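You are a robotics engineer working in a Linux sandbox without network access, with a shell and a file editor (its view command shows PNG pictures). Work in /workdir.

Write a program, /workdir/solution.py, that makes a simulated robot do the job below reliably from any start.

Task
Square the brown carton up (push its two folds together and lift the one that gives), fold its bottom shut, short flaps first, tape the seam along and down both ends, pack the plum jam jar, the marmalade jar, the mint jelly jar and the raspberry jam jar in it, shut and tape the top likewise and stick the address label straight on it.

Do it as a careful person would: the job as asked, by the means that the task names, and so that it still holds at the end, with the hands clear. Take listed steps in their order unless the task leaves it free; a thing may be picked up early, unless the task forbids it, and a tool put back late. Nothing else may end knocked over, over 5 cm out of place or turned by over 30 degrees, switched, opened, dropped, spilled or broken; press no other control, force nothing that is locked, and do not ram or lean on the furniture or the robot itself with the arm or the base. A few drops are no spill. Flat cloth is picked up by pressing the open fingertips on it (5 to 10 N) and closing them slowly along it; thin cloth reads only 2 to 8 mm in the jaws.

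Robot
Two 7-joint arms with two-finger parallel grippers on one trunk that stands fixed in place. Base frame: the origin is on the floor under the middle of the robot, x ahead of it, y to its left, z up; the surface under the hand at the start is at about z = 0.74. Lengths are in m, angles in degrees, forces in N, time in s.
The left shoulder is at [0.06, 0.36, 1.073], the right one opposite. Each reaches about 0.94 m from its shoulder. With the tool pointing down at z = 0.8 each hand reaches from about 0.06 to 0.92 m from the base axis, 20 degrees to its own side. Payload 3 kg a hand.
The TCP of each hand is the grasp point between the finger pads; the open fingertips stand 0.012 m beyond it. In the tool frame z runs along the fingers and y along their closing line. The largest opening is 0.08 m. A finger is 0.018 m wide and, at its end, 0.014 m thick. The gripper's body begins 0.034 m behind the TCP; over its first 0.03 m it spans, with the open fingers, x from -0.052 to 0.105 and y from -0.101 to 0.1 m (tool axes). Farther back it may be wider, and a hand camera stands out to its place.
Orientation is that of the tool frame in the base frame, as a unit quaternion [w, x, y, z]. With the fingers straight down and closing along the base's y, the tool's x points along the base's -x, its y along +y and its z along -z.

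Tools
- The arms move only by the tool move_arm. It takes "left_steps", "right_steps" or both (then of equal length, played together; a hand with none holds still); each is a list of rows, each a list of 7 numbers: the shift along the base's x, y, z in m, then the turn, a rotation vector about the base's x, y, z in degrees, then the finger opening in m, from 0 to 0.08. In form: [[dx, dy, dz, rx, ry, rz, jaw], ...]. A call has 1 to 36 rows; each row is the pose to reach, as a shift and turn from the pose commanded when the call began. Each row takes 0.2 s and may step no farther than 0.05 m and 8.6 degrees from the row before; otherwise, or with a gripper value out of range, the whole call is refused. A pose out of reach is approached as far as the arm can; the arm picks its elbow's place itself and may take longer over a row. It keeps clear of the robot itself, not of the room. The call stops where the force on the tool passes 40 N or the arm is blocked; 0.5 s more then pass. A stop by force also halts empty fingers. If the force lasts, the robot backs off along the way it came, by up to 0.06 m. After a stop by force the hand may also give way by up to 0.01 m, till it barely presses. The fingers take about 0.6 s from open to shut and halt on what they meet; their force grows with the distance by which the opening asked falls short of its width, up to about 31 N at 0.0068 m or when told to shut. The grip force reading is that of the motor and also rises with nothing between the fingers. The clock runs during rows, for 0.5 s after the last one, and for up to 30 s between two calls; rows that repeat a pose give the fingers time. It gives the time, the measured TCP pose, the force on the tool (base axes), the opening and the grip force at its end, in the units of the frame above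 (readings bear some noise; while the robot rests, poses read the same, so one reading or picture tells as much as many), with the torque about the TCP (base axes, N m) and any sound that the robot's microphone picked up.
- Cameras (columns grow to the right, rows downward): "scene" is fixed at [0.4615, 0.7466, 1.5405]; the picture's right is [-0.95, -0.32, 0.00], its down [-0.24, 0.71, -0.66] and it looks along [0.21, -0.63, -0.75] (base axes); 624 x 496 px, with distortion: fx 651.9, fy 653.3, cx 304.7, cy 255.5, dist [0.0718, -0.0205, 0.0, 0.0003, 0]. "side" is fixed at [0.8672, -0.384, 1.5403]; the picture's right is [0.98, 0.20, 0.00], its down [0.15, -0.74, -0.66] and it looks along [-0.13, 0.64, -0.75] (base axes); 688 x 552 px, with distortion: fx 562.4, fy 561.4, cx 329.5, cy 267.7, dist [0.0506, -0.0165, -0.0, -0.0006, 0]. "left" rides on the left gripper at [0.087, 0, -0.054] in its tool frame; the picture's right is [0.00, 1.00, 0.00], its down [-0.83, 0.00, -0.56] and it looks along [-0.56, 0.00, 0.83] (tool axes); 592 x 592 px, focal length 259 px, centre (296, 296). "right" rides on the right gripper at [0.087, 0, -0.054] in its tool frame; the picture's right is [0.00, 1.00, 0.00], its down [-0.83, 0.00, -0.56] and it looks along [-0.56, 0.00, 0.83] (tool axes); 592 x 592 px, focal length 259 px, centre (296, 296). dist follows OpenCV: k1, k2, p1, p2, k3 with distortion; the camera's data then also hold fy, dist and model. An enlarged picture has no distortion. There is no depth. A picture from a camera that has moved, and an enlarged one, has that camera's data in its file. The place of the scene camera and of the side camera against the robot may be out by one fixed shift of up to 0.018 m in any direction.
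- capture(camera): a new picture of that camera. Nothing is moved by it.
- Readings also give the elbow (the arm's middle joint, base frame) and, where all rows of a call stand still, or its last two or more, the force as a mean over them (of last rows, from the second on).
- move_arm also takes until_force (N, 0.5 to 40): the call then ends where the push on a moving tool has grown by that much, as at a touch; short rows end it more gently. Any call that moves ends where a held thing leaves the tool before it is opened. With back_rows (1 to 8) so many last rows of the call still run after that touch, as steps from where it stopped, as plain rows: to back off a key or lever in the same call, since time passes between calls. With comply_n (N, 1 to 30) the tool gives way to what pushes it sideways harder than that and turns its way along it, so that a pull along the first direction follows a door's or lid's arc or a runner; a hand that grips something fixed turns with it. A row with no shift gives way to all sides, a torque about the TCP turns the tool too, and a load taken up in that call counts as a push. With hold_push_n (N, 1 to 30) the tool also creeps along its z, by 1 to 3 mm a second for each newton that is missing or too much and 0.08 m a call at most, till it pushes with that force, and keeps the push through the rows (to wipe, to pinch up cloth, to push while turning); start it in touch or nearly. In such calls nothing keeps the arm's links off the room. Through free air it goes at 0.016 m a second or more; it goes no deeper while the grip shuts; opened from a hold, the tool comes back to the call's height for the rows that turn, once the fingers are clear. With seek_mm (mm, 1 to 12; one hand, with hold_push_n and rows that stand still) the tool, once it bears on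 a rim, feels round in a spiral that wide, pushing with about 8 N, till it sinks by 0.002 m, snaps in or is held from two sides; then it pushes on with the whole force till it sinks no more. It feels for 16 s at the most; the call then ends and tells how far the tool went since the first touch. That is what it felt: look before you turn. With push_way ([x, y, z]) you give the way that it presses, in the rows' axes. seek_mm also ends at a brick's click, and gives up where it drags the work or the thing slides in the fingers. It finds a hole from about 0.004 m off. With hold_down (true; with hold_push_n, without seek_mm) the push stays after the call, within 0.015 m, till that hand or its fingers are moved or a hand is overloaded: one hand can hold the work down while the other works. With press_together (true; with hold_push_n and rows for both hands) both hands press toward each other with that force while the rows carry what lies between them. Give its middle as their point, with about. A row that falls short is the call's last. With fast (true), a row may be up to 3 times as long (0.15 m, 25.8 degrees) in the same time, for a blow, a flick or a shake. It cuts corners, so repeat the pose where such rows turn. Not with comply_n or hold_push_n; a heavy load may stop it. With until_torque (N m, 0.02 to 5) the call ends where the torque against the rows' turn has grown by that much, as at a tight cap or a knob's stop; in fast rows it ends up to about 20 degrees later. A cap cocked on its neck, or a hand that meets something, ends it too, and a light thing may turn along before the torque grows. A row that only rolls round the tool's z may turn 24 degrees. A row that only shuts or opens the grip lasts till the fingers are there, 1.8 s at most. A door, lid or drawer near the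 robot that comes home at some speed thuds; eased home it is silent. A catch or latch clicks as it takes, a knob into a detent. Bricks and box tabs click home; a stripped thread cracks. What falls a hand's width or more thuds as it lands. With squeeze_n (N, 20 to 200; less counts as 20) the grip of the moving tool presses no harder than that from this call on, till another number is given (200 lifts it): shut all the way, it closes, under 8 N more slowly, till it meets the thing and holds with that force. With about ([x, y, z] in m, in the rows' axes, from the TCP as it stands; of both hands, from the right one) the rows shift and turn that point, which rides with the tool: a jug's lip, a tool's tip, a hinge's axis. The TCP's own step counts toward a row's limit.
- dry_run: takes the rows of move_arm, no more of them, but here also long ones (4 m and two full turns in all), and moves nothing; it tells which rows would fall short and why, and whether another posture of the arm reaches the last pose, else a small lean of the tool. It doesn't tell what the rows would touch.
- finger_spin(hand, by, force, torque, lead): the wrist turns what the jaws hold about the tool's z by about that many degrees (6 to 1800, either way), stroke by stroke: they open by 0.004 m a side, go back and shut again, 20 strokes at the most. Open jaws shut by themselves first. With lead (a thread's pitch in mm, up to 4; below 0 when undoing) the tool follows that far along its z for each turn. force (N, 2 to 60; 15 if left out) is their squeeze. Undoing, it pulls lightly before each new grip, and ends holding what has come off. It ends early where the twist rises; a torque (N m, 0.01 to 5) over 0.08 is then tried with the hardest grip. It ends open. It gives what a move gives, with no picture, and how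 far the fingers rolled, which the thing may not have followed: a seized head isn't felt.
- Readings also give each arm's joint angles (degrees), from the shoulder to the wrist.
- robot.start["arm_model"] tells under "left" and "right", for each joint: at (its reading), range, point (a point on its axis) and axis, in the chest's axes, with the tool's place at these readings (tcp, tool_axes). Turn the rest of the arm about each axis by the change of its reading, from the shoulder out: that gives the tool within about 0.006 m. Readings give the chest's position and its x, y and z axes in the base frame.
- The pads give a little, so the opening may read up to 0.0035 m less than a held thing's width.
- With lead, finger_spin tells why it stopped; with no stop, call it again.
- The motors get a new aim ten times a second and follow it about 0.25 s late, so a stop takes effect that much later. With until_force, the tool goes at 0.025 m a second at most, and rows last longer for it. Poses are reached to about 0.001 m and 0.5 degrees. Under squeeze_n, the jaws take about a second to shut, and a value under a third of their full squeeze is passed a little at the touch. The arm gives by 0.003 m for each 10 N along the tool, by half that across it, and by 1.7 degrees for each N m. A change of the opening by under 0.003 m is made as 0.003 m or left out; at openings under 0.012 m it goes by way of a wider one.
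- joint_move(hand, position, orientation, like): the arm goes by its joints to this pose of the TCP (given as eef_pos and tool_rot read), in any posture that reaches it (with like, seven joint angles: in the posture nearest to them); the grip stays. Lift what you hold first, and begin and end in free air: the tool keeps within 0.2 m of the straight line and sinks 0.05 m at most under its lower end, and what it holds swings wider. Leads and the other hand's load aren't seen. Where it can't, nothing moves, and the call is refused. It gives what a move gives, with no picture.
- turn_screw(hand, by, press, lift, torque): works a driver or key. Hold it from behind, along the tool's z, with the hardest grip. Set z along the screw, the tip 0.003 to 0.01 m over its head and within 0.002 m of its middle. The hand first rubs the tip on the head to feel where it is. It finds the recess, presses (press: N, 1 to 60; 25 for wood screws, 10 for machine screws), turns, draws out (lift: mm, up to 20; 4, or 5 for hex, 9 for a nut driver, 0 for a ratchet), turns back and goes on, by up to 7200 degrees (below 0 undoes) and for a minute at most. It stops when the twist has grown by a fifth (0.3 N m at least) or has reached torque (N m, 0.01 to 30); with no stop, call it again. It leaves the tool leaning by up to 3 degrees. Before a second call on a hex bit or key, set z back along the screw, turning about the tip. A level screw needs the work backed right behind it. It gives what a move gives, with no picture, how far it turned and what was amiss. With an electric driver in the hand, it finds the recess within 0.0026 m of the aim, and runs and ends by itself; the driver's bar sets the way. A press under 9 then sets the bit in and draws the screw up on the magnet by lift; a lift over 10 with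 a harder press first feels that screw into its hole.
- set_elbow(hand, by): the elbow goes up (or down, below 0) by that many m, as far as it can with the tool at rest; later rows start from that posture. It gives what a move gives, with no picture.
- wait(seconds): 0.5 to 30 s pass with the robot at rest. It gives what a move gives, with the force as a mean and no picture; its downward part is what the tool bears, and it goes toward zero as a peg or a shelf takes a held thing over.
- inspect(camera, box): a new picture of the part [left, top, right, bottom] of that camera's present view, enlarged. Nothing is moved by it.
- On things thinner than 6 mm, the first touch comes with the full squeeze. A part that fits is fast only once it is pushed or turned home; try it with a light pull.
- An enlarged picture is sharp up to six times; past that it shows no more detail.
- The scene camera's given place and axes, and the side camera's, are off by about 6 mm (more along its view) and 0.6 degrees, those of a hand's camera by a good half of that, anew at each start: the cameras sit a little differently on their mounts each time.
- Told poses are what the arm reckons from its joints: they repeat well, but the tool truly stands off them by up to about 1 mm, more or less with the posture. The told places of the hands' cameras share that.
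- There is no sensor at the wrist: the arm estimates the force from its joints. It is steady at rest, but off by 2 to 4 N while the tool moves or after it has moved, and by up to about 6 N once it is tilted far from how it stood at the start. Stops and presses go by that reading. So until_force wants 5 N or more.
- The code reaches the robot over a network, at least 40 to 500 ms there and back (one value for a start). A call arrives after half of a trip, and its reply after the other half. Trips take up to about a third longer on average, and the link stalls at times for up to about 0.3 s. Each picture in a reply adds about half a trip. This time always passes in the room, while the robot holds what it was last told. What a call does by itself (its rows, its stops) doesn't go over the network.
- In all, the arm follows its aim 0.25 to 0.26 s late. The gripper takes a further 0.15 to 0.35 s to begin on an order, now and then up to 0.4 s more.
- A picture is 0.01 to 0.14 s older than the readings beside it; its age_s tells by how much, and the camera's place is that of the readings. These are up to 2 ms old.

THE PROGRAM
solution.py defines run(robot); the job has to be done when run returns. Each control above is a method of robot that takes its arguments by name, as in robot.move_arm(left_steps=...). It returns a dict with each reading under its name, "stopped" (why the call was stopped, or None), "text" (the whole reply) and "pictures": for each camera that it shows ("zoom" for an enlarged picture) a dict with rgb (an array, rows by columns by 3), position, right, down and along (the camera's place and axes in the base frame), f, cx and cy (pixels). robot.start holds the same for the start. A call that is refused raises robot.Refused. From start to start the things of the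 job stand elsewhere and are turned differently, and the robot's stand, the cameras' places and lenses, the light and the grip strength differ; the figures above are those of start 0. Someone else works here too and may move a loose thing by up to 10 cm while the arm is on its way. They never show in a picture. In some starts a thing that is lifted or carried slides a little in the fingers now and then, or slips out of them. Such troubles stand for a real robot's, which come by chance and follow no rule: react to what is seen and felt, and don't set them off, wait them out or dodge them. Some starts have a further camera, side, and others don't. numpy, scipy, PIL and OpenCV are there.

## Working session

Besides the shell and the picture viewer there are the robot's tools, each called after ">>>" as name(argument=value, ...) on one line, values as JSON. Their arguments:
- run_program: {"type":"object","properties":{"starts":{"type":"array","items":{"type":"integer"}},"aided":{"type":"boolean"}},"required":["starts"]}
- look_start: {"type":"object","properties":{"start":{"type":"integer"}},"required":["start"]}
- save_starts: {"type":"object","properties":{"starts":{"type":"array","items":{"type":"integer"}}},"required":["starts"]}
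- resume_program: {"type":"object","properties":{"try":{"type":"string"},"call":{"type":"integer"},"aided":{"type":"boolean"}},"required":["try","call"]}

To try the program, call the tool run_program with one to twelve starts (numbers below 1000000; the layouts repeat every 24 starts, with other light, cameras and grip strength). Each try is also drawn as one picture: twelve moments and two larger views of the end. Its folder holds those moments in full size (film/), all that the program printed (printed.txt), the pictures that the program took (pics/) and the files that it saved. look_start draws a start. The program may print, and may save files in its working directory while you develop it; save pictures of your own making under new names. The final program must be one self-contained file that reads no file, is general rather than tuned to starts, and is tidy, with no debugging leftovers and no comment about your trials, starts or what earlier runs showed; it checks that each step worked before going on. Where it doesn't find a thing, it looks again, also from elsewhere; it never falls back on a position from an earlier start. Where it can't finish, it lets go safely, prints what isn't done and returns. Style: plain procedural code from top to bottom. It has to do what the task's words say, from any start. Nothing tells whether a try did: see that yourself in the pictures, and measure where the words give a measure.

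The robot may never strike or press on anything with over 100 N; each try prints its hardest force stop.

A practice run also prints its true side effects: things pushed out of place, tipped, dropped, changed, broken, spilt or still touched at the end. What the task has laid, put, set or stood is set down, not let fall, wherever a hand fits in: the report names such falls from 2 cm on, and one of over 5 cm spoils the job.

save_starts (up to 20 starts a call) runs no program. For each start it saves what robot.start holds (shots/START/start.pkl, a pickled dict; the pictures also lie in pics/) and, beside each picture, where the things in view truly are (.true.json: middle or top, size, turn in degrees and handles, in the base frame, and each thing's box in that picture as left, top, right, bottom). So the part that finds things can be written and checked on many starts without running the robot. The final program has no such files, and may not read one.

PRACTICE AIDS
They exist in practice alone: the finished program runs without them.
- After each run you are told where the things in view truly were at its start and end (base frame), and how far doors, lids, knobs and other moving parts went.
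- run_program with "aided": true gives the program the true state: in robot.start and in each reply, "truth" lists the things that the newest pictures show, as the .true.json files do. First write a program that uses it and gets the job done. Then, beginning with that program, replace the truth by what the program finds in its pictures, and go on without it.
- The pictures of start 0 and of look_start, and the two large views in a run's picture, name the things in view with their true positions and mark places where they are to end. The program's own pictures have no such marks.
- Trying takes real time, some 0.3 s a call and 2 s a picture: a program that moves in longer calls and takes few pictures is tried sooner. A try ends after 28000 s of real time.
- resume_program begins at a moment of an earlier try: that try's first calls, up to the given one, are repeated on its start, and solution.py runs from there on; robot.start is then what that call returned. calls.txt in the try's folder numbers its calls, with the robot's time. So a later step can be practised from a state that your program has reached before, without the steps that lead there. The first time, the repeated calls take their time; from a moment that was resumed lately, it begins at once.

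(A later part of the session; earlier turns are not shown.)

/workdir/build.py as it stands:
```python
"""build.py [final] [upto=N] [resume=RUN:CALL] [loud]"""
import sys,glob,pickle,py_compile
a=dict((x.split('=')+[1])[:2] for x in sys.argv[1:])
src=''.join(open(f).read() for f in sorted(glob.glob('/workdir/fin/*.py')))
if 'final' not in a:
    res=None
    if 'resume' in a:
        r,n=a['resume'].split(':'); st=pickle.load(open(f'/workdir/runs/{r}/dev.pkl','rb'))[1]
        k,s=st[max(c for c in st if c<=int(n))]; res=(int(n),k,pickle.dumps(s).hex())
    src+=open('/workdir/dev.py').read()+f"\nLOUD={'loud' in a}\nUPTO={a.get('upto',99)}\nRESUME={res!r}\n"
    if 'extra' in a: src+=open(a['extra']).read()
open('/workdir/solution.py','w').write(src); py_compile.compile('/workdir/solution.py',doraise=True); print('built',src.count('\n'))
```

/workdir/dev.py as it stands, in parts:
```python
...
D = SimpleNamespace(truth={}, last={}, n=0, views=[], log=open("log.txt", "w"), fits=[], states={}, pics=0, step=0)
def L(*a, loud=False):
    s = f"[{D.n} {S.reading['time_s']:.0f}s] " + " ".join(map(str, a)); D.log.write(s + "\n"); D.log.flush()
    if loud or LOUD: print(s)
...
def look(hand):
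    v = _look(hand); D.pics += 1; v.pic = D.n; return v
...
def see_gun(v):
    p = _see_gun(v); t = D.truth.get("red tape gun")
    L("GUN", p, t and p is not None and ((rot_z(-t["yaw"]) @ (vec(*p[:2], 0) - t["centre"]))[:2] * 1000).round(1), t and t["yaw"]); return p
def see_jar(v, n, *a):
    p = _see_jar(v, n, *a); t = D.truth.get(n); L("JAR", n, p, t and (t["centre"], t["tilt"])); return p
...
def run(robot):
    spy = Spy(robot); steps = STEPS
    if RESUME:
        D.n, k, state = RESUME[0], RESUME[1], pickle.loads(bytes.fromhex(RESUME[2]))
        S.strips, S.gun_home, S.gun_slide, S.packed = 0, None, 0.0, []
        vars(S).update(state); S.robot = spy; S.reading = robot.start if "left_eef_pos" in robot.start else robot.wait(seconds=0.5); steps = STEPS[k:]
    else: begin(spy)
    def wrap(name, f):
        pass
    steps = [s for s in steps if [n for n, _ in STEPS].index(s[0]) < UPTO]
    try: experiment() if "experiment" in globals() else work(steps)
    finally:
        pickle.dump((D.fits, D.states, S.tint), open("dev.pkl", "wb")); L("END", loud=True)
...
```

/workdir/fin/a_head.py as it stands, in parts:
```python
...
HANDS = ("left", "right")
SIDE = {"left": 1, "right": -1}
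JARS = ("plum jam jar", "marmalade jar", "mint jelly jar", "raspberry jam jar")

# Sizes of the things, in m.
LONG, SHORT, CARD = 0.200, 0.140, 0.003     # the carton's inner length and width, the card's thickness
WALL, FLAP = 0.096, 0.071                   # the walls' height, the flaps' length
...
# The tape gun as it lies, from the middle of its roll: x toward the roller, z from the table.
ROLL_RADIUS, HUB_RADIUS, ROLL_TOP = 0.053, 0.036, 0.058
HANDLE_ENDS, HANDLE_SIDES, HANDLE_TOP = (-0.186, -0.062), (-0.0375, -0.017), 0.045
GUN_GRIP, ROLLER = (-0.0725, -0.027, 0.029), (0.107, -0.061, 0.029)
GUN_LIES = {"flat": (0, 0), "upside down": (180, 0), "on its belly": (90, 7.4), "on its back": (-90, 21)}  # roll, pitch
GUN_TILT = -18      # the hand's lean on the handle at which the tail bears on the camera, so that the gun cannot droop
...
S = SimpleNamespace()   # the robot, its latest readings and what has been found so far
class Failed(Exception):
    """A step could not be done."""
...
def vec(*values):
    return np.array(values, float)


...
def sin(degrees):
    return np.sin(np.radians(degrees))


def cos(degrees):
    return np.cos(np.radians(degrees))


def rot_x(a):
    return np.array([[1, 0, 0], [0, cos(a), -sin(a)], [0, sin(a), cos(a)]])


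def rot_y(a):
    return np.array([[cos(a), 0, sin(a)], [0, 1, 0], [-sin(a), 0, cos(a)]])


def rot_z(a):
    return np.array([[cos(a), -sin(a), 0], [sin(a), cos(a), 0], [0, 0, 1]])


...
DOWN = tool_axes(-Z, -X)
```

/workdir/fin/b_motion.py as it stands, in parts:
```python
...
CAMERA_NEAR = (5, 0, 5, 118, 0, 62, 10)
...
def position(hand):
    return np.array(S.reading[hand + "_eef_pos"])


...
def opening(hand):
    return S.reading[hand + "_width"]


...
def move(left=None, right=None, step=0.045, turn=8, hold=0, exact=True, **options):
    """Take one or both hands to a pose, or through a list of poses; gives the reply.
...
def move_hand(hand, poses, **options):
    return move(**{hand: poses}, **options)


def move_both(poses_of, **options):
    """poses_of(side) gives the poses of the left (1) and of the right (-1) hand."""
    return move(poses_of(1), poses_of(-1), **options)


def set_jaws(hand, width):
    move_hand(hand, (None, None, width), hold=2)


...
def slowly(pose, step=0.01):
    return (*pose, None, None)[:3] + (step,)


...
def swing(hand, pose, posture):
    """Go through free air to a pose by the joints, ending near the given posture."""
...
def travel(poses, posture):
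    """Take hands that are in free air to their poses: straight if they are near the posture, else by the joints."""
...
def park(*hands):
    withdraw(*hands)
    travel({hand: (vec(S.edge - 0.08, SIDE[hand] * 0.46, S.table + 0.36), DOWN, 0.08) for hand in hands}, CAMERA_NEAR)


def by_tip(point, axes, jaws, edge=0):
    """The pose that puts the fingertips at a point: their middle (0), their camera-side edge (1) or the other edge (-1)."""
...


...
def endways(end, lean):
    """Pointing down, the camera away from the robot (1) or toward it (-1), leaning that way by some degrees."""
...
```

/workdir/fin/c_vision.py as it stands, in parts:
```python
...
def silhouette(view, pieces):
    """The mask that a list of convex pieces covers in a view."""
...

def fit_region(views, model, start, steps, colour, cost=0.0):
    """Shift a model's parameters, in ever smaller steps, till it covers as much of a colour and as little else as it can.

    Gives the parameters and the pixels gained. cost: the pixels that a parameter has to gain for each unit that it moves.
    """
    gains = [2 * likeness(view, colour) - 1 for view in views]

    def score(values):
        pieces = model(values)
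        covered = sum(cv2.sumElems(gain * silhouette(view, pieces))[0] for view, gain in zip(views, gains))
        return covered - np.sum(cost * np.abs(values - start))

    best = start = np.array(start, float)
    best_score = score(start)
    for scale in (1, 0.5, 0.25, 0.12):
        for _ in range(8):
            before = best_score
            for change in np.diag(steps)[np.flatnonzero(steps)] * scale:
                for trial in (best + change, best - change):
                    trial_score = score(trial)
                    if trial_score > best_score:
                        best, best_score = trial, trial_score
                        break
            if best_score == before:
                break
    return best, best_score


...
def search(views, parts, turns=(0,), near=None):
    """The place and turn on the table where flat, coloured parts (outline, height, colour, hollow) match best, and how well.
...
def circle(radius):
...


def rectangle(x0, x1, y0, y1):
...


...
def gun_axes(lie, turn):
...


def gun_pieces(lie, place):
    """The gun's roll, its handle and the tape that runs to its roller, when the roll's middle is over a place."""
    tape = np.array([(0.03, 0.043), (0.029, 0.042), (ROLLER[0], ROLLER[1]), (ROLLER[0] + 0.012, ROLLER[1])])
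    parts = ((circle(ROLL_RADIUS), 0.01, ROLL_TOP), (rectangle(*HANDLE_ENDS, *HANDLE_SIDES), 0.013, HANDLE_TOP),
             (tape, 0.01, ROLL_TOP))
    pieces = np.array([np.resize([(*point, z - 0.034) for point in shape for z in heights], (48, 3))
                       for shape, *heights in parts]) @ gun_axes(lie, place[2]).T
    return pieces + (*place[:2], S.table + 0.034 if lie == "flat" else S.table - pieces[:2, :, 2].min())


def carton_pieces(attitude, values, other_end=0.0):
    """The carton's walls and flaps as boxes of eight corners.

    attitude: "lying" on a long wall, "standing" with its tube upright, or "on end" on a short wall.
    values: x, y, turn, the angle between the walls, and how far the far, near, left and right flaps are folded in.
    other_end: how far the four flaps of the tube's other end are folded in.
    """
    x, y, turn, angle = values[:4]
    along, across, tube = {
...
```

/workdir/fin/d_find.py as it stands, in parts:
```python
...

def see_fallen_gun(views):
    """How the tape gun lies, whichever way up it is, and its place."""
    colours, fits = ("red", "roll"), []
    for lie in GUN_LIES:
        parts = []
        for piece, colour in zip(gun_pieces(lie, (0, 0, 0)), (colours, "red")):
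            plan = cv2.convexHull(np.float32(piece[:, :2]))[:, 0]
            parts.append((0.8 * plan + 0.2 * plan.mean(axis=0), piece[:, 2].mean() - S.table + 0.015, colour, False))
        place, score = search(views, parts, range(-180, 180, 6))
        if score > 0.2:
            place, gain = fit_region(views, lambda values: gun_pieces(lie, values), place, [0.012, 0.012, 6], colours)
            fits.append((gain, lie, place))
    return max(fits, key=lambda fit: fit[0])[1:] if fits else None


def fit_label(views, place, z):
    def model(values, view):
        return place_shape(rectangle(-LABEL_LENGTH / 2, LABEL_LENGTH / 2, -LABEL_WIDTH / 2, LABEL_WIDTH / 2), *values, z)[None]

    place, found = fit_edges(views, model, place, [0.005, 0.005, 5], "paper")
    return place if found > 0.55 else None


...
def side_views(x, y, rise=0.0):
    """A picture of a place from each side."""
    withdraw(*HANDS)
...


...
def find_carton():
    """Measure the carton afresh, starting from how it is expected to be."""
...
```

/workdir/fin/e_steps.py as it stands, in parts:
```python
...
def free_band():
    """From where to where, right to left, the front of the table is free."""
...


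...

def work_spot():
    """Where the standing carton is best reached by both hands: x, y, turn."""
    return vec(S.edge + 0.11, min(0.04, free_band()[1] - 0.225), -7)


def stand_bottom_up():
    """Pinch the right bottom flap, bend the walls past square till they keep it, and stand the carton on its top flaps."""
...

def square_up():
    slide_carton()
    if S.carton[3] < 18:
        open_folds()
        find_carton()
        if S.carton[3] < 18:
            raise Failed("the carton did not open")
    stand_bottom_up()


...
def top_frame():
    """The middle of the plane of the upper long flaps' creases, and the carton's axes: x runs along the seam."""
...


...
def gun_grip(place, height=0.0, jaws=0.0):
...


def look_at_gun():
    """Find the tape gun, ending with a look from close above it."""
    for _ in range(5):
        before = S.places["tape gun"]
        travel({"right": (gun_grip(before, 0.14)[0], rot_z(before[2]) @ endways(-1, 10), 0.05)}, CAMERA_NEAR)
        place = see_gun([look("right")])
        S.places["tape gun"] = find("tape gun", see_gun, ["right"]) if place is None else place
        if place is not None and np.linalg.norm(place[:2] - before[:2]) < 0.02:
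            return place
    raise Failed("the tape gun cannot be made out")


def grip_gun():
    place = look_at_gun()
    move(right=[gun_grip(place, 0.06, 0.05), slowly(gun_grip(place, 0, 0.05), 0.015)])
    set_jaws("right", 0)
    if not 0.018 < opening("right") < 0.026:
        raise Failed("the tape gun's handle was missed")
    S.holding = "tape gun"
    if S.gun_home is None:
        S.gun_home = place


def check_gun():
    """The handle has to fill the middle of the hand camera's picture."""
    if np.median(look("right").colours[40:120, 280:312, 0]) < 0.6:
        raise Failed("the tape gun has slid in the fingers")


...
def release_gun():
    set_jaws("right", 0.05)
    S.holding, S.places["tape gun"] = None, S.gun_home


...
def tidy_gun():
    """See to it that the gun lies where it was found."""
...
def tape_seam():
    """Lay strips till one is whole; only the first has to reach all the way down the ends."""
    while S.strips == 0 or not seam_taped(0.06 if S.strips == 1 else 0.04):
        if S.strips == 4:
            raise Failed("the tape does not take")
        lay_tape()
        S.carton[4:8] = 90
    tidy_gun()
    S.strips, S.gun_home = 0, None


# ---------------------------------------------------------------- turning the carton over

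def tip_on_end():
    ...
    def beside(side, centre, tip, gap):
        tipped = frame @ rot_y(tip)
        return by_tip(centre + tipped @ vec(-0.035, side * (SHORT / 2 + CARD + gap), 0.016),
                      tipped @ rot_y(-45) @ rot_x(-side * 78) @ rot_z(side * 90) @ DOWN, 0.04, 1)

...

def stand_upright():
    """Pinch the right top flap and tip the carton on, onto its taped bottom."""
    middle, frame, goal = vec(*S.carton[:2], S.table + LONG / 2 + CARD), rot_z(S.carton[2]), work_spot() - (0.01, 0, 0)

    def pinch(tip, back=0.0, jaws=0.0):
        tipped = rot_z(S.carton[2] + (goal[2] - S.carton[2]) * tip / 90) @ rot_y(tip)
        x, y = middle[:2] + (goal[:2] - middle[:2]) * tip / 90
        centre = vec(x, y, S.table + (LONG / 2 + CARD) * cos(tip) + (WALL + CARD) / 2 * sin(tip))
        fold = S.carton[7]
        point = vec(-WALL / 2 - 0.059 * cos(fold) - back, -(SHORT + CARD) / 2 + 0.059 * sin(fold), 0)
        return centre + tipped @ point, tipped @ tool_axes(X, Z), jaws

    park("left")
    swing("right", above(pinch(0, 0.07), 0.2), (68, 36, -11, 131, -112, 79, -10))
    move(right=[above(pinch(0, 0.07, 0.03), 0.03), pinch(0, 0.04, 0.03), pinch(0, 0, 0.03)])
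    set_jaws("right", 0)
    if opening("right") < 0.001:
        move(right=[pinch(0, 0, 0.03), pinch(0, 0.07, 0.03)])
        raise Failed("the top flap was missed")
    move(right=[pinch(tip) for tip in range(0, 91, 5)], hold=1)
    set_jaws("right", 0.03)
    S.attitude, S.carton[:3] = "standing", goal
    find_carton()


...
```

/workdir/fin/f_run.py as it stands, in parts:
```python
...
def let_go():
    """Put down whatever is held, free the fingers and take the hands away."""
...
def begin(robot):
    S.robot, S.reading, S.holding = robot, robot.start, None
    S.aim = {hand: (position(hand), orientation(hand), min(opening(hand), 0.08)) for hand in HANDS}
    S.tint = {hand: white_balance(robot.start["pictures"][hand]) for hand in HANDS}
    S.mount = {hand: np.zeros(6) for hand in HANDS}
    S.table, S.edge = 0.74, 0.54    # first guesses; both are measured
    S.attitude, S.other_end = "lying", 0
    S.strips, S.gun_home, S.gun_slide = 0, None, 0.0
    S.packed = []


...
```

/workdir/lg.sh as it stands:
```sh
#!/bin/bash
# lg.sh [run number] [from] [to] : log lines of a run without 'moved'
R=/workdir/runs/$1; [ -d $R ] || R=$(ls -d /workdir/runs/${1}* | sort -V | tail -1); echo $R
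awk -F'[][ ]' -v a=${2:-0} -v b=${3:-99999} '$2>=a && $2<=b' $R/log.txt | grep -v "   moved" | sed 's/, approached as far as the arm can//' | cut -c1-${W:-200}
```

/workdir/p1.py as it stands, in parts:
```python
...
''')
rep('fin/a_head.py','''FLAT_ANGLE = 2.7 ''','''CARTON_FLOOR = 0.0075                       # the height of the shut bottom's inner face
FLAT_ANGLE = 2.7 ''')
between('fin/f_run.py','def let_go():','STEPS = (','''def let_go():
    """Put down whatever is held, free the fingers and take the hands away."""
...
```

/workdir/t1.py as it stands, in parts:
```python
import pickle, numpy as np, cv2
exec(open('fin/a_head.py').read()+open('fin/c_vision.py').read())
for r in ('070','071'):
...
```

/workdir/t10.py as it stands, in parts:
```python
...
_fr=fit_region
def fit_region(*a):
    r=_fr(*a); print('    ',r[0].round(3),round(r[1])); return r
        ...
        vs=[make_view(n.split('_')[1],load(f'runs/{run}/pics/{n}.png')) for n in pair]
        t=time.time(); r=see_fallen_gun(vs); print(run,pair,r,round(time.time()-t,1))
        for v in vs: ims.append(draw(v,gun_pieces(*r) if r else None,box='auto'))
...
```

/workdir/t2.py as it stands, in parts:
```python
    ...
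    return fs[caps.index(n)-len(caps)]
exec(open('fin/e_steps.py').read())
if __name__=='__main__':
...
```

View /workdir/v/a.png

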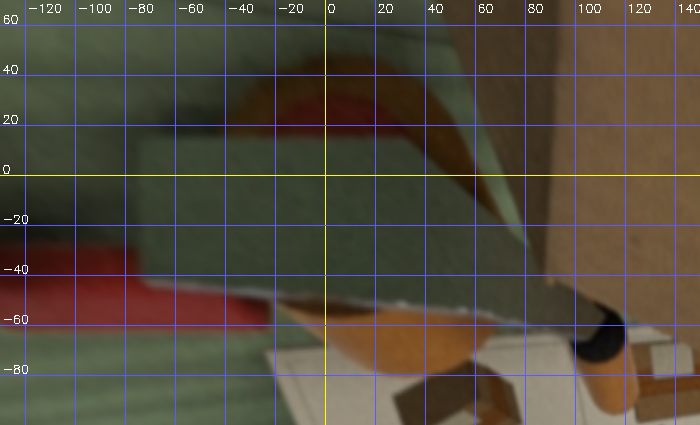

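```bash
cd /workdir && python3 - <<'EOF'
p='fin/a_head.py'; s=open(p).read()
s=s.replace('''GUN_LIES = {''','''GUN_PLATE = np.array([(-0.075, 0.015), (0.032, 0.015), (0.111, -0.057), (0.106, -0.064), (-0.073, -0.043)])
GUN_LIES = {''')
s=s.replace("ROLL_RADIUS, HUB_RADIUS, ROLL_TOP = 0.053, 0.036, 0.058","ROLL_RADIUS, HUB_RADIUS, ROLL_MIDDLE, ROLL_TOP = 0.053, 0.036, 0.034, 0.058")
open(p,'w').write(s)
p='fin/c_vision.py'; s=open(p).read()
a=s.index('def gun_pieces'); b=s.index('def carton_pieces')
s=s[:a]+'''def gun_pieces(lie, place):
    """The gun's roll, its handle, the tape that runs to its roller and its side plate, with the roll's middle over a place."""
    tape = np.array([(0.03, 0.043), ROLLER[:2], (ROLLER[0] + 0.012, ROLLER[1])])
    parts = ((circle(ROLL_RADIUS), 0.01, ROLL_TOP), (rectangle(*HANDLE_ENDS, *HANDLE_SIDES), 0.013, HANDLE_TOP),
             (tape, 0.01, ROLL_TOP), (GUN_PLATE, 0.0, CARD))
    pieces = np.array([np.resize([(*point, z - ROLL_MIDDLE) for point in shape for z in heights], (48, 3))
                       for shape, *heights in parts]) @ gun_axes(lie, place[2]).T
    return pieces + (*place[:2], S.table - pieces[..., 2].min())


def gun_silhouette(view, pieces):
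    """The gun's coloured parts, less what its side plate hides of them."""
    low, high = pieces[-1, :2]
    mask = silhouette(view, pieces[:-1])
    return mask & ~silhouette(view, pieces[-1:]) if (view.place - low) @ (high - low) < 0 else mask


'''+s[b:]
s=s.replace("def fit_region(views, model, start, steps, colour, cost=0.0):","def fit_region(views, model, start, steps, colour, cost=0.0, mask=silhouette):")
s=s.replace("gain * silhouette(view, pieces))[0]","gain * mask(view, pieces))[0]")
open(p,'w').write(s)
p='fin/d_find.py'; s=open(p).read()
a=s.index('def see_fallen_gun'); b=s.index('def fit_label')
s=s[:a]+'''def see_fallen_gun(views):
    """How the tape gun lies, whichever way up it is, and its place."""
    colours, fits = ("red", "roll"), []
    for lie in GUN_LIES:
        parts = []
        for piece, colour in zip(gun_pieces(lie, (0, 0, 0)), (colours, "red")):
            plan = cv2.convexHull(np.float32(piece[:, :2]))[:, 0]
            parts.append((0.8 * plan + 0.2 * plan.mean(axis=0), piece[:, 2].mean() - S.table + 0.015, colour, False))
        place, score = search(views, parts, range(-180, 180, 6))
        if score > 0.15:
            fits.append(place)
    fits = [(lie, *fit_region(views, lambda values: gun_pieces(lie, values), place, [0.016, 0.016, 8], colours,
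                              mask=gun_silhouette)) for place in fits for lie in GUN_LIES]
    lie, place, gain = max(fits, key=lambda fit: fit[2], default=(None, None, 0))
    return (lie, place) if gain > 500 else None


'''+s[b:]
open(p,'w').write(s)
EOF
sed -i 's/^def fit_region(\*a):/def fit_region(*a,**k):/; s/r=_fr(\*a); print(.    .,r\[0\].round(3),round(r\[1\])); return r/r=_fr(*a,**k); G.append(round(r[1])); return r/; s/^ims=\[\]/ims=[]; G=[]/; s/print(run,pair,r,round(time.time()-t,1))/print(run,pair,r,round(time.time()-t,1),np.reshape(G,(-1,4)).max(0) if G else G); G.clear()/' t10.py; python3 t10.py
```

```text
087_start10 ('180_left', '181_right') ('on its back', array([   0.86  ,    0.1381, -117.92  ])) 3.3 [-2862   700  -813  4778]
087_start10 ('188_left', '189_right') ('on its back', array([   0.86  ,    0.1419, -116.08  ])) 3.2 [-2201 -3085 -2224  2050]
087_start10 ('197_left', '202_left') ('on its back', array([   0.86  ,    0.1301, -116.    ])) 3.2 [-2986 -1389 -2966  6868]
088_start6 ['371_left', '372_right'] ('on its belly', array([  0.7019,  -0.332 , -47.04  ])) 3.1 [1241 1381 2435 1997]
088_start6 ['379_left', '380_right'] ('on its belly', array([  0.72 ,  -0.308, -36.   ])) 3.1 [4229 1763 5246 3315]
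088_start6 ('389_right', '394_right') ('on its belly', array([  0.7181,  -0.308 , -36.    ])) 3.2 [14411  7203 17839  4920]
```

```bash
cd /workdir; grep -h "GUN \[" runs/07[45]*/log.txt runs/086*/log.txt | awk '{print $4,$5,$6,$7}' | tr -d '[]' | awk '{printf "%.2f %.2f %.0f\n",$1,$2,$3}' | sort -u | tr '\n' ';' | cut -c1-700; python3 - <<'EOF'
p='fin/e_steps.py'; s=open(p).read()
# ---- work spot is stored once
s=s.replace('''def work_spot():
    """Where the standing carton is best reached by both hands: x, y, turn."""
    return vec(S.edge + 0.11, min(0.04, free_band()[1] - 0.225), -7)


''','')
s=s.replace("work_spot()","S.work_spot")
s=s.replace('''def square_up():
''','''def square_up():
    S.work_spot = vec(S.edge + 0.11, min(0.04, free_band()[1] - 0.225), -7)     # where both hands reach the carton best
''')
# ---- two-hand hold shared by tipping and shifting
a=s.index('# ---------------------------------------------------------------- turning the carton over'); b=s.index('def stand_upright')
turning='''# ---------------------------------------------------------------- moving the carton and turning it over

def beside(side, point, frame, gap, lean=78):
    """The fingertips on a long wall, abreast of a point in the carton's middle plane."""
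    return by_tip(point + frame @ vec(0, side * (SHORT / 2 + CARD + gap), 0),
                  frame @ rot_x(-side * lean) @ rot_z(side * 90) @ DOWN, 0.04, 1)


def swing_beside(pose_of):
    for hand, posture in zip(HANDS, ((5, 30, 0, 112, 90, 80, 0), (10, 30, 5, 120, 115, 65, -5))):
        swing(hand, pose_of(SIDE[hand]), posture)


def shift_carton(goal):
    """Take the standing carton between both hands and slide it to a place."""
    def holding(side, place, gap, height=0.0):
        frame = rot_z(place[2])
        return beside(side, vec(*place[:2], top_frame()[0][2] - 0.018 + height) - 0.02 * frame[:, 0], frame, gap, 65)

    start = S.carton[:3]
    swing_beside(lambda side: holding(side, start, 0.04, 0.16))
    move_both(lambda side: [holding(side, start, 0.025, 0.02), slowly(holding(side, start, 0.015)),
                            slowly(holding(side, start, -0.006), 0.007)], hold=1)
    move_both(lambda side: [holding(side, place, -0.006) for place in np.linspace(start, goal, 5)[1:]], step=0.008, turn=3, hold=1)
    move_both(lambda side: [holding(side, goal, 0.02), holding(side, goal, 0.04, 0.16)])
    S.carton[:3] = goal
    find_carton()


def tip_on_end():
    """Take the carton between both hands and tip it away from the robot, onto its far end."""
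    middle, frame = top_frame()
    middle, goal = middle - WALL / 2 * Z, S.work_spot

    def holding(side, centre, tip, gap):
        return beside(side, centre + frame @ rot_y(tip) @ vec(-0.035, 0, 0.016), frame @ rot_y(tip - 45), gap)

    def centre_at(tip):
        x, y = middle[:2] + (goal[:2] - middle[:2]) * tip / 90
        return vec(x, y, S.table + (LONG / 2 + CARD) * sin(tip) + (WALL / 2 + FLAP) * cos(tip) + 0.004)

    swing_beside(lambda side: holding(side, middle + 0.13 * Z, 30, 0.05))
    move_both(lambda side: holding(side, middle, 0, 0.02))
    move_both(lambda side: holding(side, middle, 0, -0.005), step=0.01, hold=2)
    move_both(lambda side: [holding(side, centre_at(tip), tip, -0.005) for tip in range(0, 91, 5)]
              + [holding(side, centre_at(90) - 0.005 * Z, 90, -0.005)], hold=1)
    move_both(lambda side: [holding(side, centre_at(90), 90, 0.02),
                            holding(side, centre_at(90) + vec(-0.03, 0, 0.15), 40, 0.04)])
    S.attitude, S.other_end, S.carton = "on end", 90, vec(*goal[:2], S.carton[2], 90, 0, 0, 0, 0)
    find_carton()


'''
s=s[:a]+turning+s[b:]
# ---- the rescue
rescue='''# ---------------------------------------------------------------- getting a fallen tape gun back

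def find_fallen_gun():
    for rise in (0, 0.06):
        views = side_views(S.edge + 0.21, 0.02, rise) + side_views(S.edge + 0.11, -0.27, rise)
        found = see_fallen_gun(views)
        if found:
            return found
    raise Failed("the tape gun is nowhere to be seen")


def reaching(hand, *places):
    """The bearing of the farthest of some places from a shoulder, and the lean with which a downward hand gets there."""
    x, y = max((place[:2] - (SHOULDER[0], SIDE[hand] * SHOULDER[1]) for place in places), key=np.linalg.norm)
    bearing = np.degrees(np.arctan2(y, x))
    return bearing, rot_z(bearing) @ rot_y(-np.interp(np.hypot(x, y), (0.785, 0.895), (0, 32))) @ rot_z(-bearing)


def hover(hand, pose, turn):
    """Take one hand, turned by that much against its arm, high over a pose, and the other hand out of its way."""
    park(*(other for other in HANDS if other != hand))
    point = vec(*pose[0][:2], S.table + 0.3)
    travel({hand: (point, *pose[1:])}, CAMERA_NEAR[:6] + (SIDE[hand] * turn,))


def press_gun_along(hand, lie, place, goal, spin=0.0):
    """Press the fingertips on a gun that lies on a side, draw it to a goal and spin it there."""
    bearing, lean = reaching(hand, place, goal)
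    turn = min((wrapped(place[2] + across - bearing) for across in (90, -90)), key=lambda turn: abs(turn + spin / 2)) if spin else 0
    offset = gun_axes(lie, place[2]) @ vec(-0.005, -0.012, 0)

    def on_gun(point, height, spun=0.0):
        return by_tip(vec(*point[:2], S.table + ROLL_TOP + height) + rot_z(spun) @ offset,
                      lean @ rot_z(bearing + turn + spun) @ DOWN, 0.05 if spin else 0.0)

    hover(hand, on_gun(place, 0), turn)
    move_hand(hand, [on_gun(place, 0.08), slowly(on_gun(place, 0.025), 0.015)])
    move_hand(hand, on_gun(place, -0.015), until_force=10)
    height = position(hand)[2] - on_gun(place, 0)[0][2] - 0.004
    move_hand(hand, [on_gun(place, height), *(on_gun(goal, height, spun) for spun in np.linspace(0, spin, 9))],
              step=0.012, turn=5, hold=1, exact=False)


def tow_by_roll(hand, lie, place, goal, topple):
    """Grip a gun that stands on an edge by its roll and draw it to a goal; to topple it, push it over onto its side plate."""
    bearing, lean = reaching(hand, place, goal)
    turn, axes = wrapped(place[2] - bearing), lean @ rot_z(place[2]) @ DOWN
    if abs(turn) > 145:     # the camera has to go over the roller
        turn, axes = wrapped(turn + 180), lean @ rot_z(place[2] + 180) @ rot_y(15) @ DOWN
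    top, to_plate = gun_pieces(lie, place)[0, :, 2].max(), -gun_axes(lie, place[2])[:, 2]

    def on_roll(point, depth, jaws):
        return vec(*point[:2], top - depth) + 0.005 * to_plate, axes, jaws

    hover(hand, on_roll(place, 0, 0.08), turn)
    move_hand(hand, [on_roll(place, -0.06, 0.08), slowly(on_roll(place, 0.012, 0.08))])
    set_jaws(hand, 0)
    if opening(hand) < 0.04:
        raise Failed("the tape gun's roll was missed")
    move_hand(hand, on_roll(goal, 0.011, 0), step=0.012, hold=1, exact=False)
    set_jaws(hand, 0.08)
    if topple:
        move_hand(hand, [on_roll(goal, 0.003, 0.08), on_roll(goal[:2] + 0.09 * to_plate[:2], 0.003, 0.08)], step=0.008)


def somersault_gun(place):
    """Hang a gun that lies upside down by its tail, swing it past the vertical and lay it down the other way."""
    frame = rot_z(place[2])
    tail = vec(*place[:2], S.table) + gun_axes("upside down", place[2]) @ vec(-0.165, GUN_GRIP[1], -GUN_GRIP[2])

    def holding(along, height, lean, jaws=0.0):
        return tail + frame @ vec(along, 0, height), frame @ rot_y(lean) @ rot_z(180) @ DOWN, jaws

    hover("right", holding(0, 0, -20, 0.05), wrapped(place[2] + 180))
    move(right=[holding(0, 0.06, -20, 0.05), slowly(holding(0, 0, -20, 0.05), 0.015)])
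    set_jaws("right", 0)
    if not 0.018 < opening("right") < 0.026:
        raise Failed("the tape gun's tail was missed")
    up = [holding(0.28 * (1 - cos(angle)), 0.28 * sin(angle), -20) for angle in range(10, 61, 10)]
    down = [holding(0.08 + 0.28 * cos(angle), 0.28 * sin(angle), angle / 2) for angle in range(70, -1, -10)]
    move(right=[*up, holding(0.15, 0.3, -20), holding(0.15, 0.3, 40), *map(slowly, down)], step=0.02, hold=1)
    set_jaws("right", 0.05)


def within_grasp(place):
    """Whether a gun that lies flat can be taken by its handle as usual."""
    x, y, _ = gun_grip(place)[0]
    return abs(place[2]) < 50 and S.edge < x < S.edge + 0.25 and -0.5 < y < S.carton[1] - 0.23


def recover_gun():
    """Bring the gun from wherever it fell to the free part of the table, till it lies there flat and ready to be gripped."""
    handover, free = vec(S.edge + 0.25, -0.1), vec(S.edge + 0.21, -0.31)
    for _ in range(10):
        lie, place = find_fallen_gun()
        place[2] = wrapped(place[2])
        if lie == "flat" and within_grasp(place):
            S.places["tape gun"], S.gun_astray = place, False
            return
        hand, goal = ("left", handover) if place[1] > -0.02 else ("right", free)
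        if place[0] > S.carton[0] + 0.1 and place[1] > S.carton[1] - 0.15 and S.carton[0] > S.edge + 0.07:
            shift_carton(vec(S.edge + 0.05, *S.carton[1:3]))
        elif lie not in ("flat", "upside down"):
            tow_by_roll(hand, lie, place, goal, topple=hand == "right")
        elif np.linalg.norm(place[:2] - free) > 0.12:
            press_gun_along(hand, lie, place, goal)
        elif lie == "flat" or abs(place[2] + 90) > 20:
            press_gun_along(hand, lie, place, free, np.clip(wrapped((0 if lie == "flat" else -90) - place[2]), -120, 120))
        else:
            somersault_gun(place)
    raise Failed("the tape gun cannot be got back")


'''
a=s.index('# ---------------------------------------------------------------- moving the carton and turning')
s=s[:a]+rescue+s[a:]
a=s.index('def look_at_gun'); b=s.index('def check_gun')
s=s[:a]+'''def look_at_gun():
    """Look at the tape gun from close above; one that is not about where it was left counts as gone astray."""
    for _ in range(3):
        before = S.places["tape gun"]
        travel({"right": (gun_grip(before, 0.14)[0], rot_z(before[2]) @ endways(-1, 10), 0.05)}, CAMERA_NEAR)
        place = see_gun([look("right")])
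        if place is None or not within_grasp(place):
            break
        S.places["tape gun"] = place
        if np.linalg.norm(place[:2] - before[:2]) < 0.02:
            return place
    S.gun_astray = True
    raise Failed("the tape gun is not where it was")


def grip_gun():
    place = look_at_gun()
    move(right=[gun_grip(place, 0.06, 0.05), slowly(gun_grip(place, 0, 0.05), 0.015)])
    set_jaws("right", 0)
    if not 0.018 < opening("right") < 0.026:
        raise Failed("the tape gun's handle was missed")
    S.holding, S.gun_astray = "tape gun", True
    if S.gun_home is None:
        S.gun_home = place


'''+s[b:]
s=s.replace('''    S.holding, S.places["tape gun"] = None, S.gun_home
''','''    S.holding, S.places["tape gun"], S.gun_astray = None, S.gun_home, False
''')
s=s.replace('''    """Lay strips till one is whole; only the first has to reach all the way down the ends."""
''','''    """Lay strips till one is whole; only the first has to reach all the way down the ends."""
    if S.gun_astray:
        recover_gun()
    if np.any(np.abs(S.carton[:3] - S.work_spot + (0.005, 0, 3)) > (0.02, 0.035, 10)):
        shift_carton(S.work_spot)
''')
open(p,'w').write(s)
p='fin/a_head.py'; s=open(p).read()
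s=s.replace('SIDE = {"left": 1, "right": -1}\n','SIDE = {"left": 1, "right": -1}\nSHOULDER = (0.06, 0.36)\n')
s=s.replace('def rot_x(a):','def wrapped(degrees):\n    return (degrees + 180) % 360 - 180\n\n\ndef rot_x(a):')
open(p,'w').write(s)
p='fin/f_run.py'; s=open(p).read()
s=s.replace("S.strips, S.gun_home, S.gun_slide = 0, None, 0.0\n","S.strips, S.gun_home, S.gun_slide, S.gun_astray = 0, None, 0.0, False\n")
open(p,'w').write(s)
p='dev.py'; s=open(p).read()
s=s.replace("        vars(S).update(state);","        S.work_spot, S.gun_astray = vec(0.648, 0.04, -7), False\n        vars(S).update(state);")
s=s.replace("def see_jar(v, n, *a):",'''_see_fallen = see_fallen_gun
def see_fallen_gun(v):
    p = _see_fallen(v); t = D.truth.get("red tape gun"); L("FALLEN", p, t and (t["centre"], t["yaw"], t["tilt"]), loud=True); return p
def see_jar(v, n, *a):''')
open(p,'w').write(s)
EOF
cat > x1.py <<'EOF'
def experiment():
    S.holding = None; S.gun_astray = True
    let_go(); find_carton()
    try:
        recover_gun(); shift_carton(S.work_spot); L(S.carton, loud=True); tidy_gun(); park(*HANDS)
    except Failed as f: print("FAILED", f)
EOF
python3 build.py resume=086_start10:136 extra=x1.py
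```

```text
0.64 -0.21 -72;0.64 -0.22 -73;0.75 -0.26 2;0.76 -0.25 9;0.77 -0.23 16;0.77 -0.24 13;0.77 -0.24 14;0.77 -0.24 15;0.78 -0.23 -4;0.78 -0.23 -5;0.79 -0.21 1;0.79 -0.21 2;0.79 -0.23 3;0.80 -0.23 4;0.80 -0.32 -1;0.80 -0.32 -2;0.81 -0.20 10;0.81 -0.20 12;0.81 -0.24 -9;0.81 -0.31 -12;0.81 -0.31 -13;0.82 -0.20 11;0.82 -0.24 -10;0.82 -0.28 25;0.83 -0.28 25;0.83 -0.29 27;0.83 -0.29 28;0.83 -0.31 -10;0.84 -0.29 -10;0.84 -0.29 -11;0.84 -0.31 -10;0.85 -0.29 -10;0.86 -0.24 2;0.86 -0.24 3;0.86 -0.25 1;0.86 -0.31 11;0.87 -0.24 2;0.87 -0.25 2;0.88 -0.27 21;0.88 -0.28 19;0.88 -0.28 20;0.89 -0.25 4;0.89 -0.26 4;0.89 -0.28 20;0.90 -0.25 4;
built 1792
```

>>> resume_program(try="086_start10", call=136, aided=true)

```text
start 10: the program ran to its end; ended at 831 s after 209 calls; force stops 0; side effects: none; picture: runs/091_start10/film.png
truly, at the start (base frame, m): brown carton middle [0.659, 0.077, 0.742], turned -56.0 degrees; plum jam jar middle [0.609, 0.312, 0.773], turned -84.0 degrees; brown carton inside top [0.624, 0.054, 0.813], turned -56.0 degrees; marmalade jar middle [0.601, 0.403, 0.773], turned -83.0 degrees; mint jelly jar middle [0.688, 0.307, 0.773], turned -77.0 degrees; raspberry jam jar middle [0.713, 0.408, 0.773], turned -69.0 degrees; address label middle [0.824, 0.33, 0.815], turned -58.0 degrees; brown carton left bottom flap middle [0.576, 0.057, 0.748], turned to 0.0 degrees (shut 90.0, open 0.0); brown carton front bottom flap middle [0.59, 0.03, 0.742], turned to 0.0 degrees (shut 90.0, open 0.0); brown carton back bottom flap middle [0.669, -0.085, 0.751], turned to 0.0 degrees (shut 90.0, open 0.0); pressing block middle [0.28, 0.64, 0.758], turned 0.0 degrees; brown carton left wall middle [0.642, 0.102, 0.748], turned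 to 2.0 degrees (shut 90.0, open 0.0)
truly, at the end (base frame, m): brown carton middle [0.646, 0.088, 0.859], turned 177.0 degrees; plum jam jar middle [0.609, 0.312, 0.773], turned -84.0 degrees; brown carton inside top [0.642, 0.016, 0.901], turned 177.0 degrees; marmalade jar middle [0.601, 0.403, 0.773], turned -83.0 degrees; mint jelly jar middle [0.688, 0.307, 0.773], turned -77.0 degrees; raspberry jam jar middle [0.713, 0.408, 0.773], turned -69.0 degrees; address label middle [0.824, 0.33, 0.815], turned -58.0 degrees; brown carton back bottom flap middle [0.633, -0.027, 0.929], turned to 52.6 degrees (shut 90.0, open 0.0); brown carton front bottom flap middle [0.644, 0.059, 0.929], turned to 52.7 degrees (shut 90.0, open 0.0); brown carton back wall middle [0.632, -0.055, 0.859], turned to 92.8 degrees (shut 90.0, open 0.0); brown carton right bottom flap middle [0.573, 0.018, 0.904], turned to 88.7 degrees (shut 90.0, open 0.0); brown carton left bottom flap middle [0.705, 0.014, 0.904], turned to 88.7 degrees (shut 90.0, open 0.0); brown carton right wall middle [0.537, 0.022, 0.859], turned to 87.2 degrees (shut 90.0, open 0.0); brown carton left wall middle [0.74, 0.01, 0.859], turned to 87.2 degrees (shut 90.0, open 0.0); brown carton back top flap middle [0.632, -0.055, 0.775], turned to 0.8 degrees (shut 90.0, open 0.0); brown carton front top flap middle [0.646, 0.087, 0.775], turned to 0.6 degrees (shut 90.0, open 0.0)
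truly, parts that move: brown carton left bottom flap turns from 90 (shut) to 0 (open) degrees: 0 at the start, 0 to 111.5 on the way, 88.7 at the end; brown carton front bottom flap turns from 90 (shut) to 0 (open) degrees: 0 at the start, -89.2 to 90.3 on the way, 52.7 at the end; brown carton back bottom flap turns from 90 (shut) to 0 (open) degrees: 0 at the start, -88.6 to 90.3 on the way, 52.6 at the end; brown carton left wall turns from 90 (shut) to 0 (open) degrees: 2 at the start, 2 to 133.5 on the way, 87.2 at the end; brown carton left top flap turns from 90 (shut) to 0 (open) degrees: 0 at the start, 0 to 1.3 on the way, 1.3 at the end; brown carton front top flap turns from 90 (shut) to 0 (open) degrees: 0 at the start, -0.9 to 4.1 on the way, 0.6 at the end; brown carton back wall turns from 90 (shut) to 0 (open) degrees: 178 at the start, 46.5 to 178 on the way, 92.8 at the end; brown carton back top flap turns from 90 (shut) to 0 (open) degrees: 0 at the start, -0.9 to 1.9 on the way, 0.8 at the end
[153 379s] FALLEN ('on its back', array([   0.86 ,    0.136, -114.   ])) ([0.873, 0.172, 0.789], -115.0, 90)
[173 425s] FALLEN ('on its back', array([   0.86 ,    0.136, -114.   ])) ([0.873, 0.172, 0.789], -115.0, 90)
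[193 472s] FALLEN ('on its back', array([   0.86 ,    0.138, -114.08 ])) ([0.873, 0.172, 0.789], -115.0, 90)
[213 520s] FALLEN ('on its back', array([   0.86 ,    0.136, -114.   ])) ([0.873, 0.172, 0.789], -115.0, 90)
[233 566s] FALLEN ('on its back', array([   0.86 ,    0.136, -114.   ])) ([0.873, 0.172, 0.789], -115.0, 90)
[253 611s] FALLEN ('on its back', array([   0.86 ,    0.138, -114.   ])) ([0.873, 0.172, 0.789], -115.0, 90)
[273 656s] FALLEN ('on its back', array([   0.86 ,    0.136, -114.   ])) ([0.873, 0.172, 0.789], -115.0, 90)
[293 702s] FALLEN ('on its back', array([   0.86 ,    0.136, -114.   ])) ([0.873, 0.172, 0.789], -115.0, 90)
[313 747s] FALLEN ('on its back', array([   0.86 ,    0.136, -114.96 ])) ([0.873, 0.172, 0.789], -115.0, 90)
[333 794s] FALLEN ('on its back', array([   0.86 ,    0.136, -114.   ])) ([0.873, 0.172, 0.789], -115.0, 90)
FAILED the tape gun cannot be got back
[345 829s] END
```

```bash
cd /workdir; W=170 ./lg.sh 091 153 166 | cut -c1-170; W=170 ./lg.sh 086_start11 | grep tip_on_end | cut -c1-170
```

```text
/workdir/runs/091_start10
[153 379s] FALLEN ('on its back', array([   0.86 ,    0.136, -114.   ])) ([0.873, 0.172, 0.789], -115.0, 90)
[154 379s] swing_beside:1334 l[0.633 0.181 1.047] F[-2  0  1] w0.0794 q[ 39  21 -43 112  77  88  51]
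[155 387s] swing_beside:1334 r[ 0.61  -0.074  1.047] F[-1  0  1] w0.0802 q[ 24  10  -9 121  84  60  56]
[156 393s] shift_carton:1345 l[0.63  0.142 0.886] F[-1 12  1] w0.0407 r[ 0.615 -0.034  0.885] F[ -4 -12  -1] w0.0399
[157 396s] shift_carton:1347 l[0.576 0.141 0.886] F[-1 12  1] w0.0407 r[ 0.562 -0.035  0.885] F[ -2 -12  -2] w0.0399
[158 399s] shift_carton:1348 l[0.58  0.181 1.046] F[-2  0  1] w0.0407 r[ 0.556 -0.074  1.045] F[-2  1 -2] w0.0399
[159 400s] side_views:649 l[0.579 0.181 1.1  ] F[0 1 1] w0.0407 r[ 0.557 -0.074  1.1  ] F[-1  2 -1] w0.0399
[160 402s] side_views:649 l[0.579 0.2   1.1  ] F[-2  0  1] w0.0407 r[ 0.557 -0.2    1.1  ] F[-2  1  0] w0.0399
[161 403s] side_views:650 l[0.588 0.242 1.101] F[-2  0  1] w0.0407 q[ 15  -4  -8 120  20  63 -92]
[162 408s] side_views:650 r[ 0.588 -0.139  1.099] F[-1  1  0] w0.0399 q[ 23   0  -5 116  20  60 -82]
[163 412s] side_views:650 l[0.588 0.242 1.1  ] F[-2 -1  2] w0.0802 r[ 0.588 -0.138  1.101] F[-1  1 -1] w0.0802
[165 414s] FIT standing [0.641 0.047] [-5. 87. 83. 78. 54. 54.] 0.94 T[0.651 0.118 0.859] y175.0 t90 in[0.644, 0.047, 0.901] bbf=53 btf=1 bw=93 fbf=53 ftf=1 lbf=89 ltf=1 
[166 414s] side_views:649 l[0.589 0.242 1.1  ] F[ 0 -1  3] w0.0802 r[ 0.588 -0.2    1.102] F[-1  2 -1] w0.0802
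[160 358s] tip_on_end:1177 l[0.639 0.191 1.015] F[-1  0  2] w0.0800 q[ 11  23 -15 114  83  88  29]
[161 361s] tip_on_end:1177 r[ 0.618 -0.08   1.015] F[-2  0  0] w0.0499 q[ -6  17  20 122  94  64  26]
[162 364s] tip_on_end:1178 l[0.627 0.164 0.87 ] F[-1  2  4] w0.0400 r[ 0.611 -0.05   0.871] F[-2  2  1] w0.0400
[163 366s] tip_on_end:1179 l[0.626 0.144 0.871] F[-1 10  4] w0.0400 r[ 0.614 -0.03   0.871] F[ -2 -10   2] w0.0403
[164 368s] tip_on_end:1180 l[0.67  0.126 0.876] F[1 9 9] w0.0389 r[ 0.657 -0.048  0.875] F[-4 -9  7] w0.0409
[165 372s] tip_on_end:1182 l[0.614 0.169 1.025] F[-2  1  4] w0.0400 r[ 0.596 -0.086  1.026] F[-1  2  1] w0.0400
```

```bash
cd /workdir && python3 - <<'EOF'
p='fin/e_steps.py'; s=open(p).read()
s=s.replace("def beside(side, point, frame, gap, lean=78):","def beside(side, point, frame, gap):").replace("rot_x(-side * lean) @ rot_z(side * 90) @ DOWN, 0.04, 1)","rot_x(-side * 78) @ rot_z(side * 90) @ DOWN, 0.04, 1)")
s=s.replace("frame, gap, 65)","frame, gap)").replace("top_frame()[0][2] - 0.018 + height","top_frame()[0][2] - 0.012 + height")
s=s.replace('''    S.carton[:3] = goal
    find_carton()


def tip_on_end''','''    S.carton[:3] = goal
    find_carton()
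    if np.linalg.norm(S.carton[:2] - goal[:2]) > 0.02:
        raise Failed("the carton did not follow the hands")


def tip_on_end''')
s=s.replace("S.edge < x < S.edge + 0.25 and -0.5 < y < S.carton[1] - 0.23","S.edge < x < S.edge + 0.31 and -0.5 < y < S.carton[1] - 0.2")
open(p,'w').write(s)
EOF
python3 build.py resume=086_start10:136 extra=x1.py
```

```text
built 1794
```

>>> resume_program(try="086_start10", call=136, aided=true)

```text
start 10: the program ran to its end; ended at 805 s after 185 calls; force stops 0; side effects: jp gun is still touched; picture: runs/092_start10/film.png
truly, at the start (base frame, m): brown carton middle [0.659, 0.077, 0.742], turned -56.0 degrees; plum jam jar middle [0.609, 0.312, 0.773], turned -84.0 degrees; brown carton inside top [0.624, 0.054, 0.813], turned -56.0 degrees; marmalade jar middle [0.601, 0.403, 0.773], turned -83.0 degrees; mint jelly jar middle [0.688, 0.307, 0.773], turned -77.0 degrees; raspberry jam jar middle [0.713, 0.408, 0.773], turned -69.0 degrees; address label middle [0.824, 0.33, 0.815], turned -58.0 degrees; brown carton left bottom flap middle [0.576, 0.057, 0.748], turned to 0.0 degrees (shut 90.0, open 0.0); brown carton front bottom flap middle [0.59, 0.03, 0.742], turned to 0.0 degrees (shut 90.0, open 0.0); brown carton back bottom flap middle [0.669, -0.085, 0.751], turned to 0.0 degrees (shut 90.0, open 0.0); pressing block middle [0.28, 0.64, 0.758], turned 0.0 degrees; brown carton left wall middle [0.642, 0.102, 0.748], turned to 2.0 degrees (shut 90.0, open 0.0)
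truly, at the end (base frame, m): brown carton middle [0.573, 0.034, 0.859], turned 165.0 degrees; plum jam jar middle [0.609, 0.312, 0.773], turned -84.0 degrees; brown carton inside top [0.555, -0.035, 0.901], turned 165.0 degrees; marmalade jar middle [0.601, 0.403, 0.773], turned -83.0 degrees; mint jelly jar middle [0.688, 0.307, 0.773], turned -77.0 degrees; raspberry jam jar middle [0.713, 0.408, 0.773], turned -69.0 degrees; address label middle [0.824, 0.33, 0.815], turned -58.0 degrees; red tape gun middle [0.83, -0.306, 0.789], turned 106.0 degrees; brown carton left wall middle [0.65, -0.061, 0.859], turned to 87.5 degrees (shut 90.0, open 0.0); brown carton left top flap middle [0.649, -0.061, 0.779], turned to 1.3 degrees (shut 90.0, open 0.0); brown carton left bottom flap middle [0.616, -0.05, 0.904], turned to 88.6 degrees (shut 90.0, open 0.0); drying rod middle [0.8, -0.557, 0.756], turned -90.0 degrees; brown carton back wall middle [0.53, -0.103, 0.859], turned to 92.5 degrees (shut 90.0, open 0.0); brown carton back top flap middle [0.531, -0.102, 0.775], turned to 1.4 degrees (shut 90.0, open 0.0); drying rod middle [0.8, -0.599, 0.756], turned -90.0 degrees; brown carton back bottom flap middle [0.538, -0.075, 0.929], turned to 52.9 degrees (shut 90.0, open 0.0)
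truly, parts that move: brown carton left bottom flap turns from 90 (shut) to 0 (open) degrees: 0 at the start, 0 to 111.5 on the way, 88.6 at the end; brown carton front bottom flap turns from 90 (shut) to 0 (open) degrees: 0 at the start, -89.2 to 90.3 on the way, 52.8 at the end; brown carton back bottom flap turns from 90 (shut) to 0 (open) degrees: 0 at the start, -88.6 to 90.3 on the way, 52.9 at the end; brown carton left wall turns from 90 (shut) to 0 (open) degrees: 2 at the start, 2 to 133.5 on the way, 87.5 at the end; brown carton left top flap turns from 90 (shut) to 0 (open) degrees: 0 at the start, 0 to 1.3 on the way, 1.3 at the end; brown carton front top flap turns from 90 (shut) to 0 (open) degrees: 0 at the start, -0.9 to 4.1 on the way, 0.4 at the end; brown carton back wall turns from 90 (shut) to 0 (open) degrees: 178 at the start, 46.5 to 178 on the way, 92.5 at the end; brown carton back top flap turns from 90 (shut) to 0 (open) degrees: 0 at the start, -0.9 to 1.9 on the way, 1.4 at the end
[153 378s] FALLEN ('on its back', array([   0.86 ,    0.136, -114.   ])) ([0.873, 0.172, 0.789], -115.0, 90)
[173 421s] FALLEN ('on its back', array([   0.86 ,    0.136, -114.   ])) ([0.873, 0.172, 0.789], -115.0, 90)
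[188 460s] FALLEN ('on its back', array([   0.796,   -0.102, -114.   ])) ([0.808, -0.067, 0.789], -114.0, 90)
[207 511s] FALLEN ('on its back', array([   0.678,   -0.272, -132.   ])) ([0.7, -0.242, 0.789], -131.0, 90)
[226 562s] FALLEN ('on its back', array([   0.694,   -0.252, -148.96 ])) ([0.725, -0.231, 0.789], -148.0, 90)
[243 603s] FALLEN ('on its back', array([   0.72,   -0.25, -166.08])) ([0.755, -0.24, 0.789], -165.0, 90)
[260 645s] FALLEN ('on its back', array([  0.738,  -0.238, 175.04 ])) ([0.774, -0.24, 0.789], 177.0, 90)
[277 688s] FALLEN ('on its back', array([  0.76,  -0.24, 158.96])) ([0.792, -0.252, 0.789], 159.0, 90)
[295 733s] FALLEN ('on its back', array([  0.78 ,  -0.244, 142.   ])) ([0.807, -0.265, 0.789], 143.0, 90)
[313 776s] FALLEN ('on its back', array([  0.804,  -0.25 , 123.04 ])) ([0.823, -0.279, 0.789], 125.0, 90)
FAILED the tape gun cannot be got back
[321 805s] END
```

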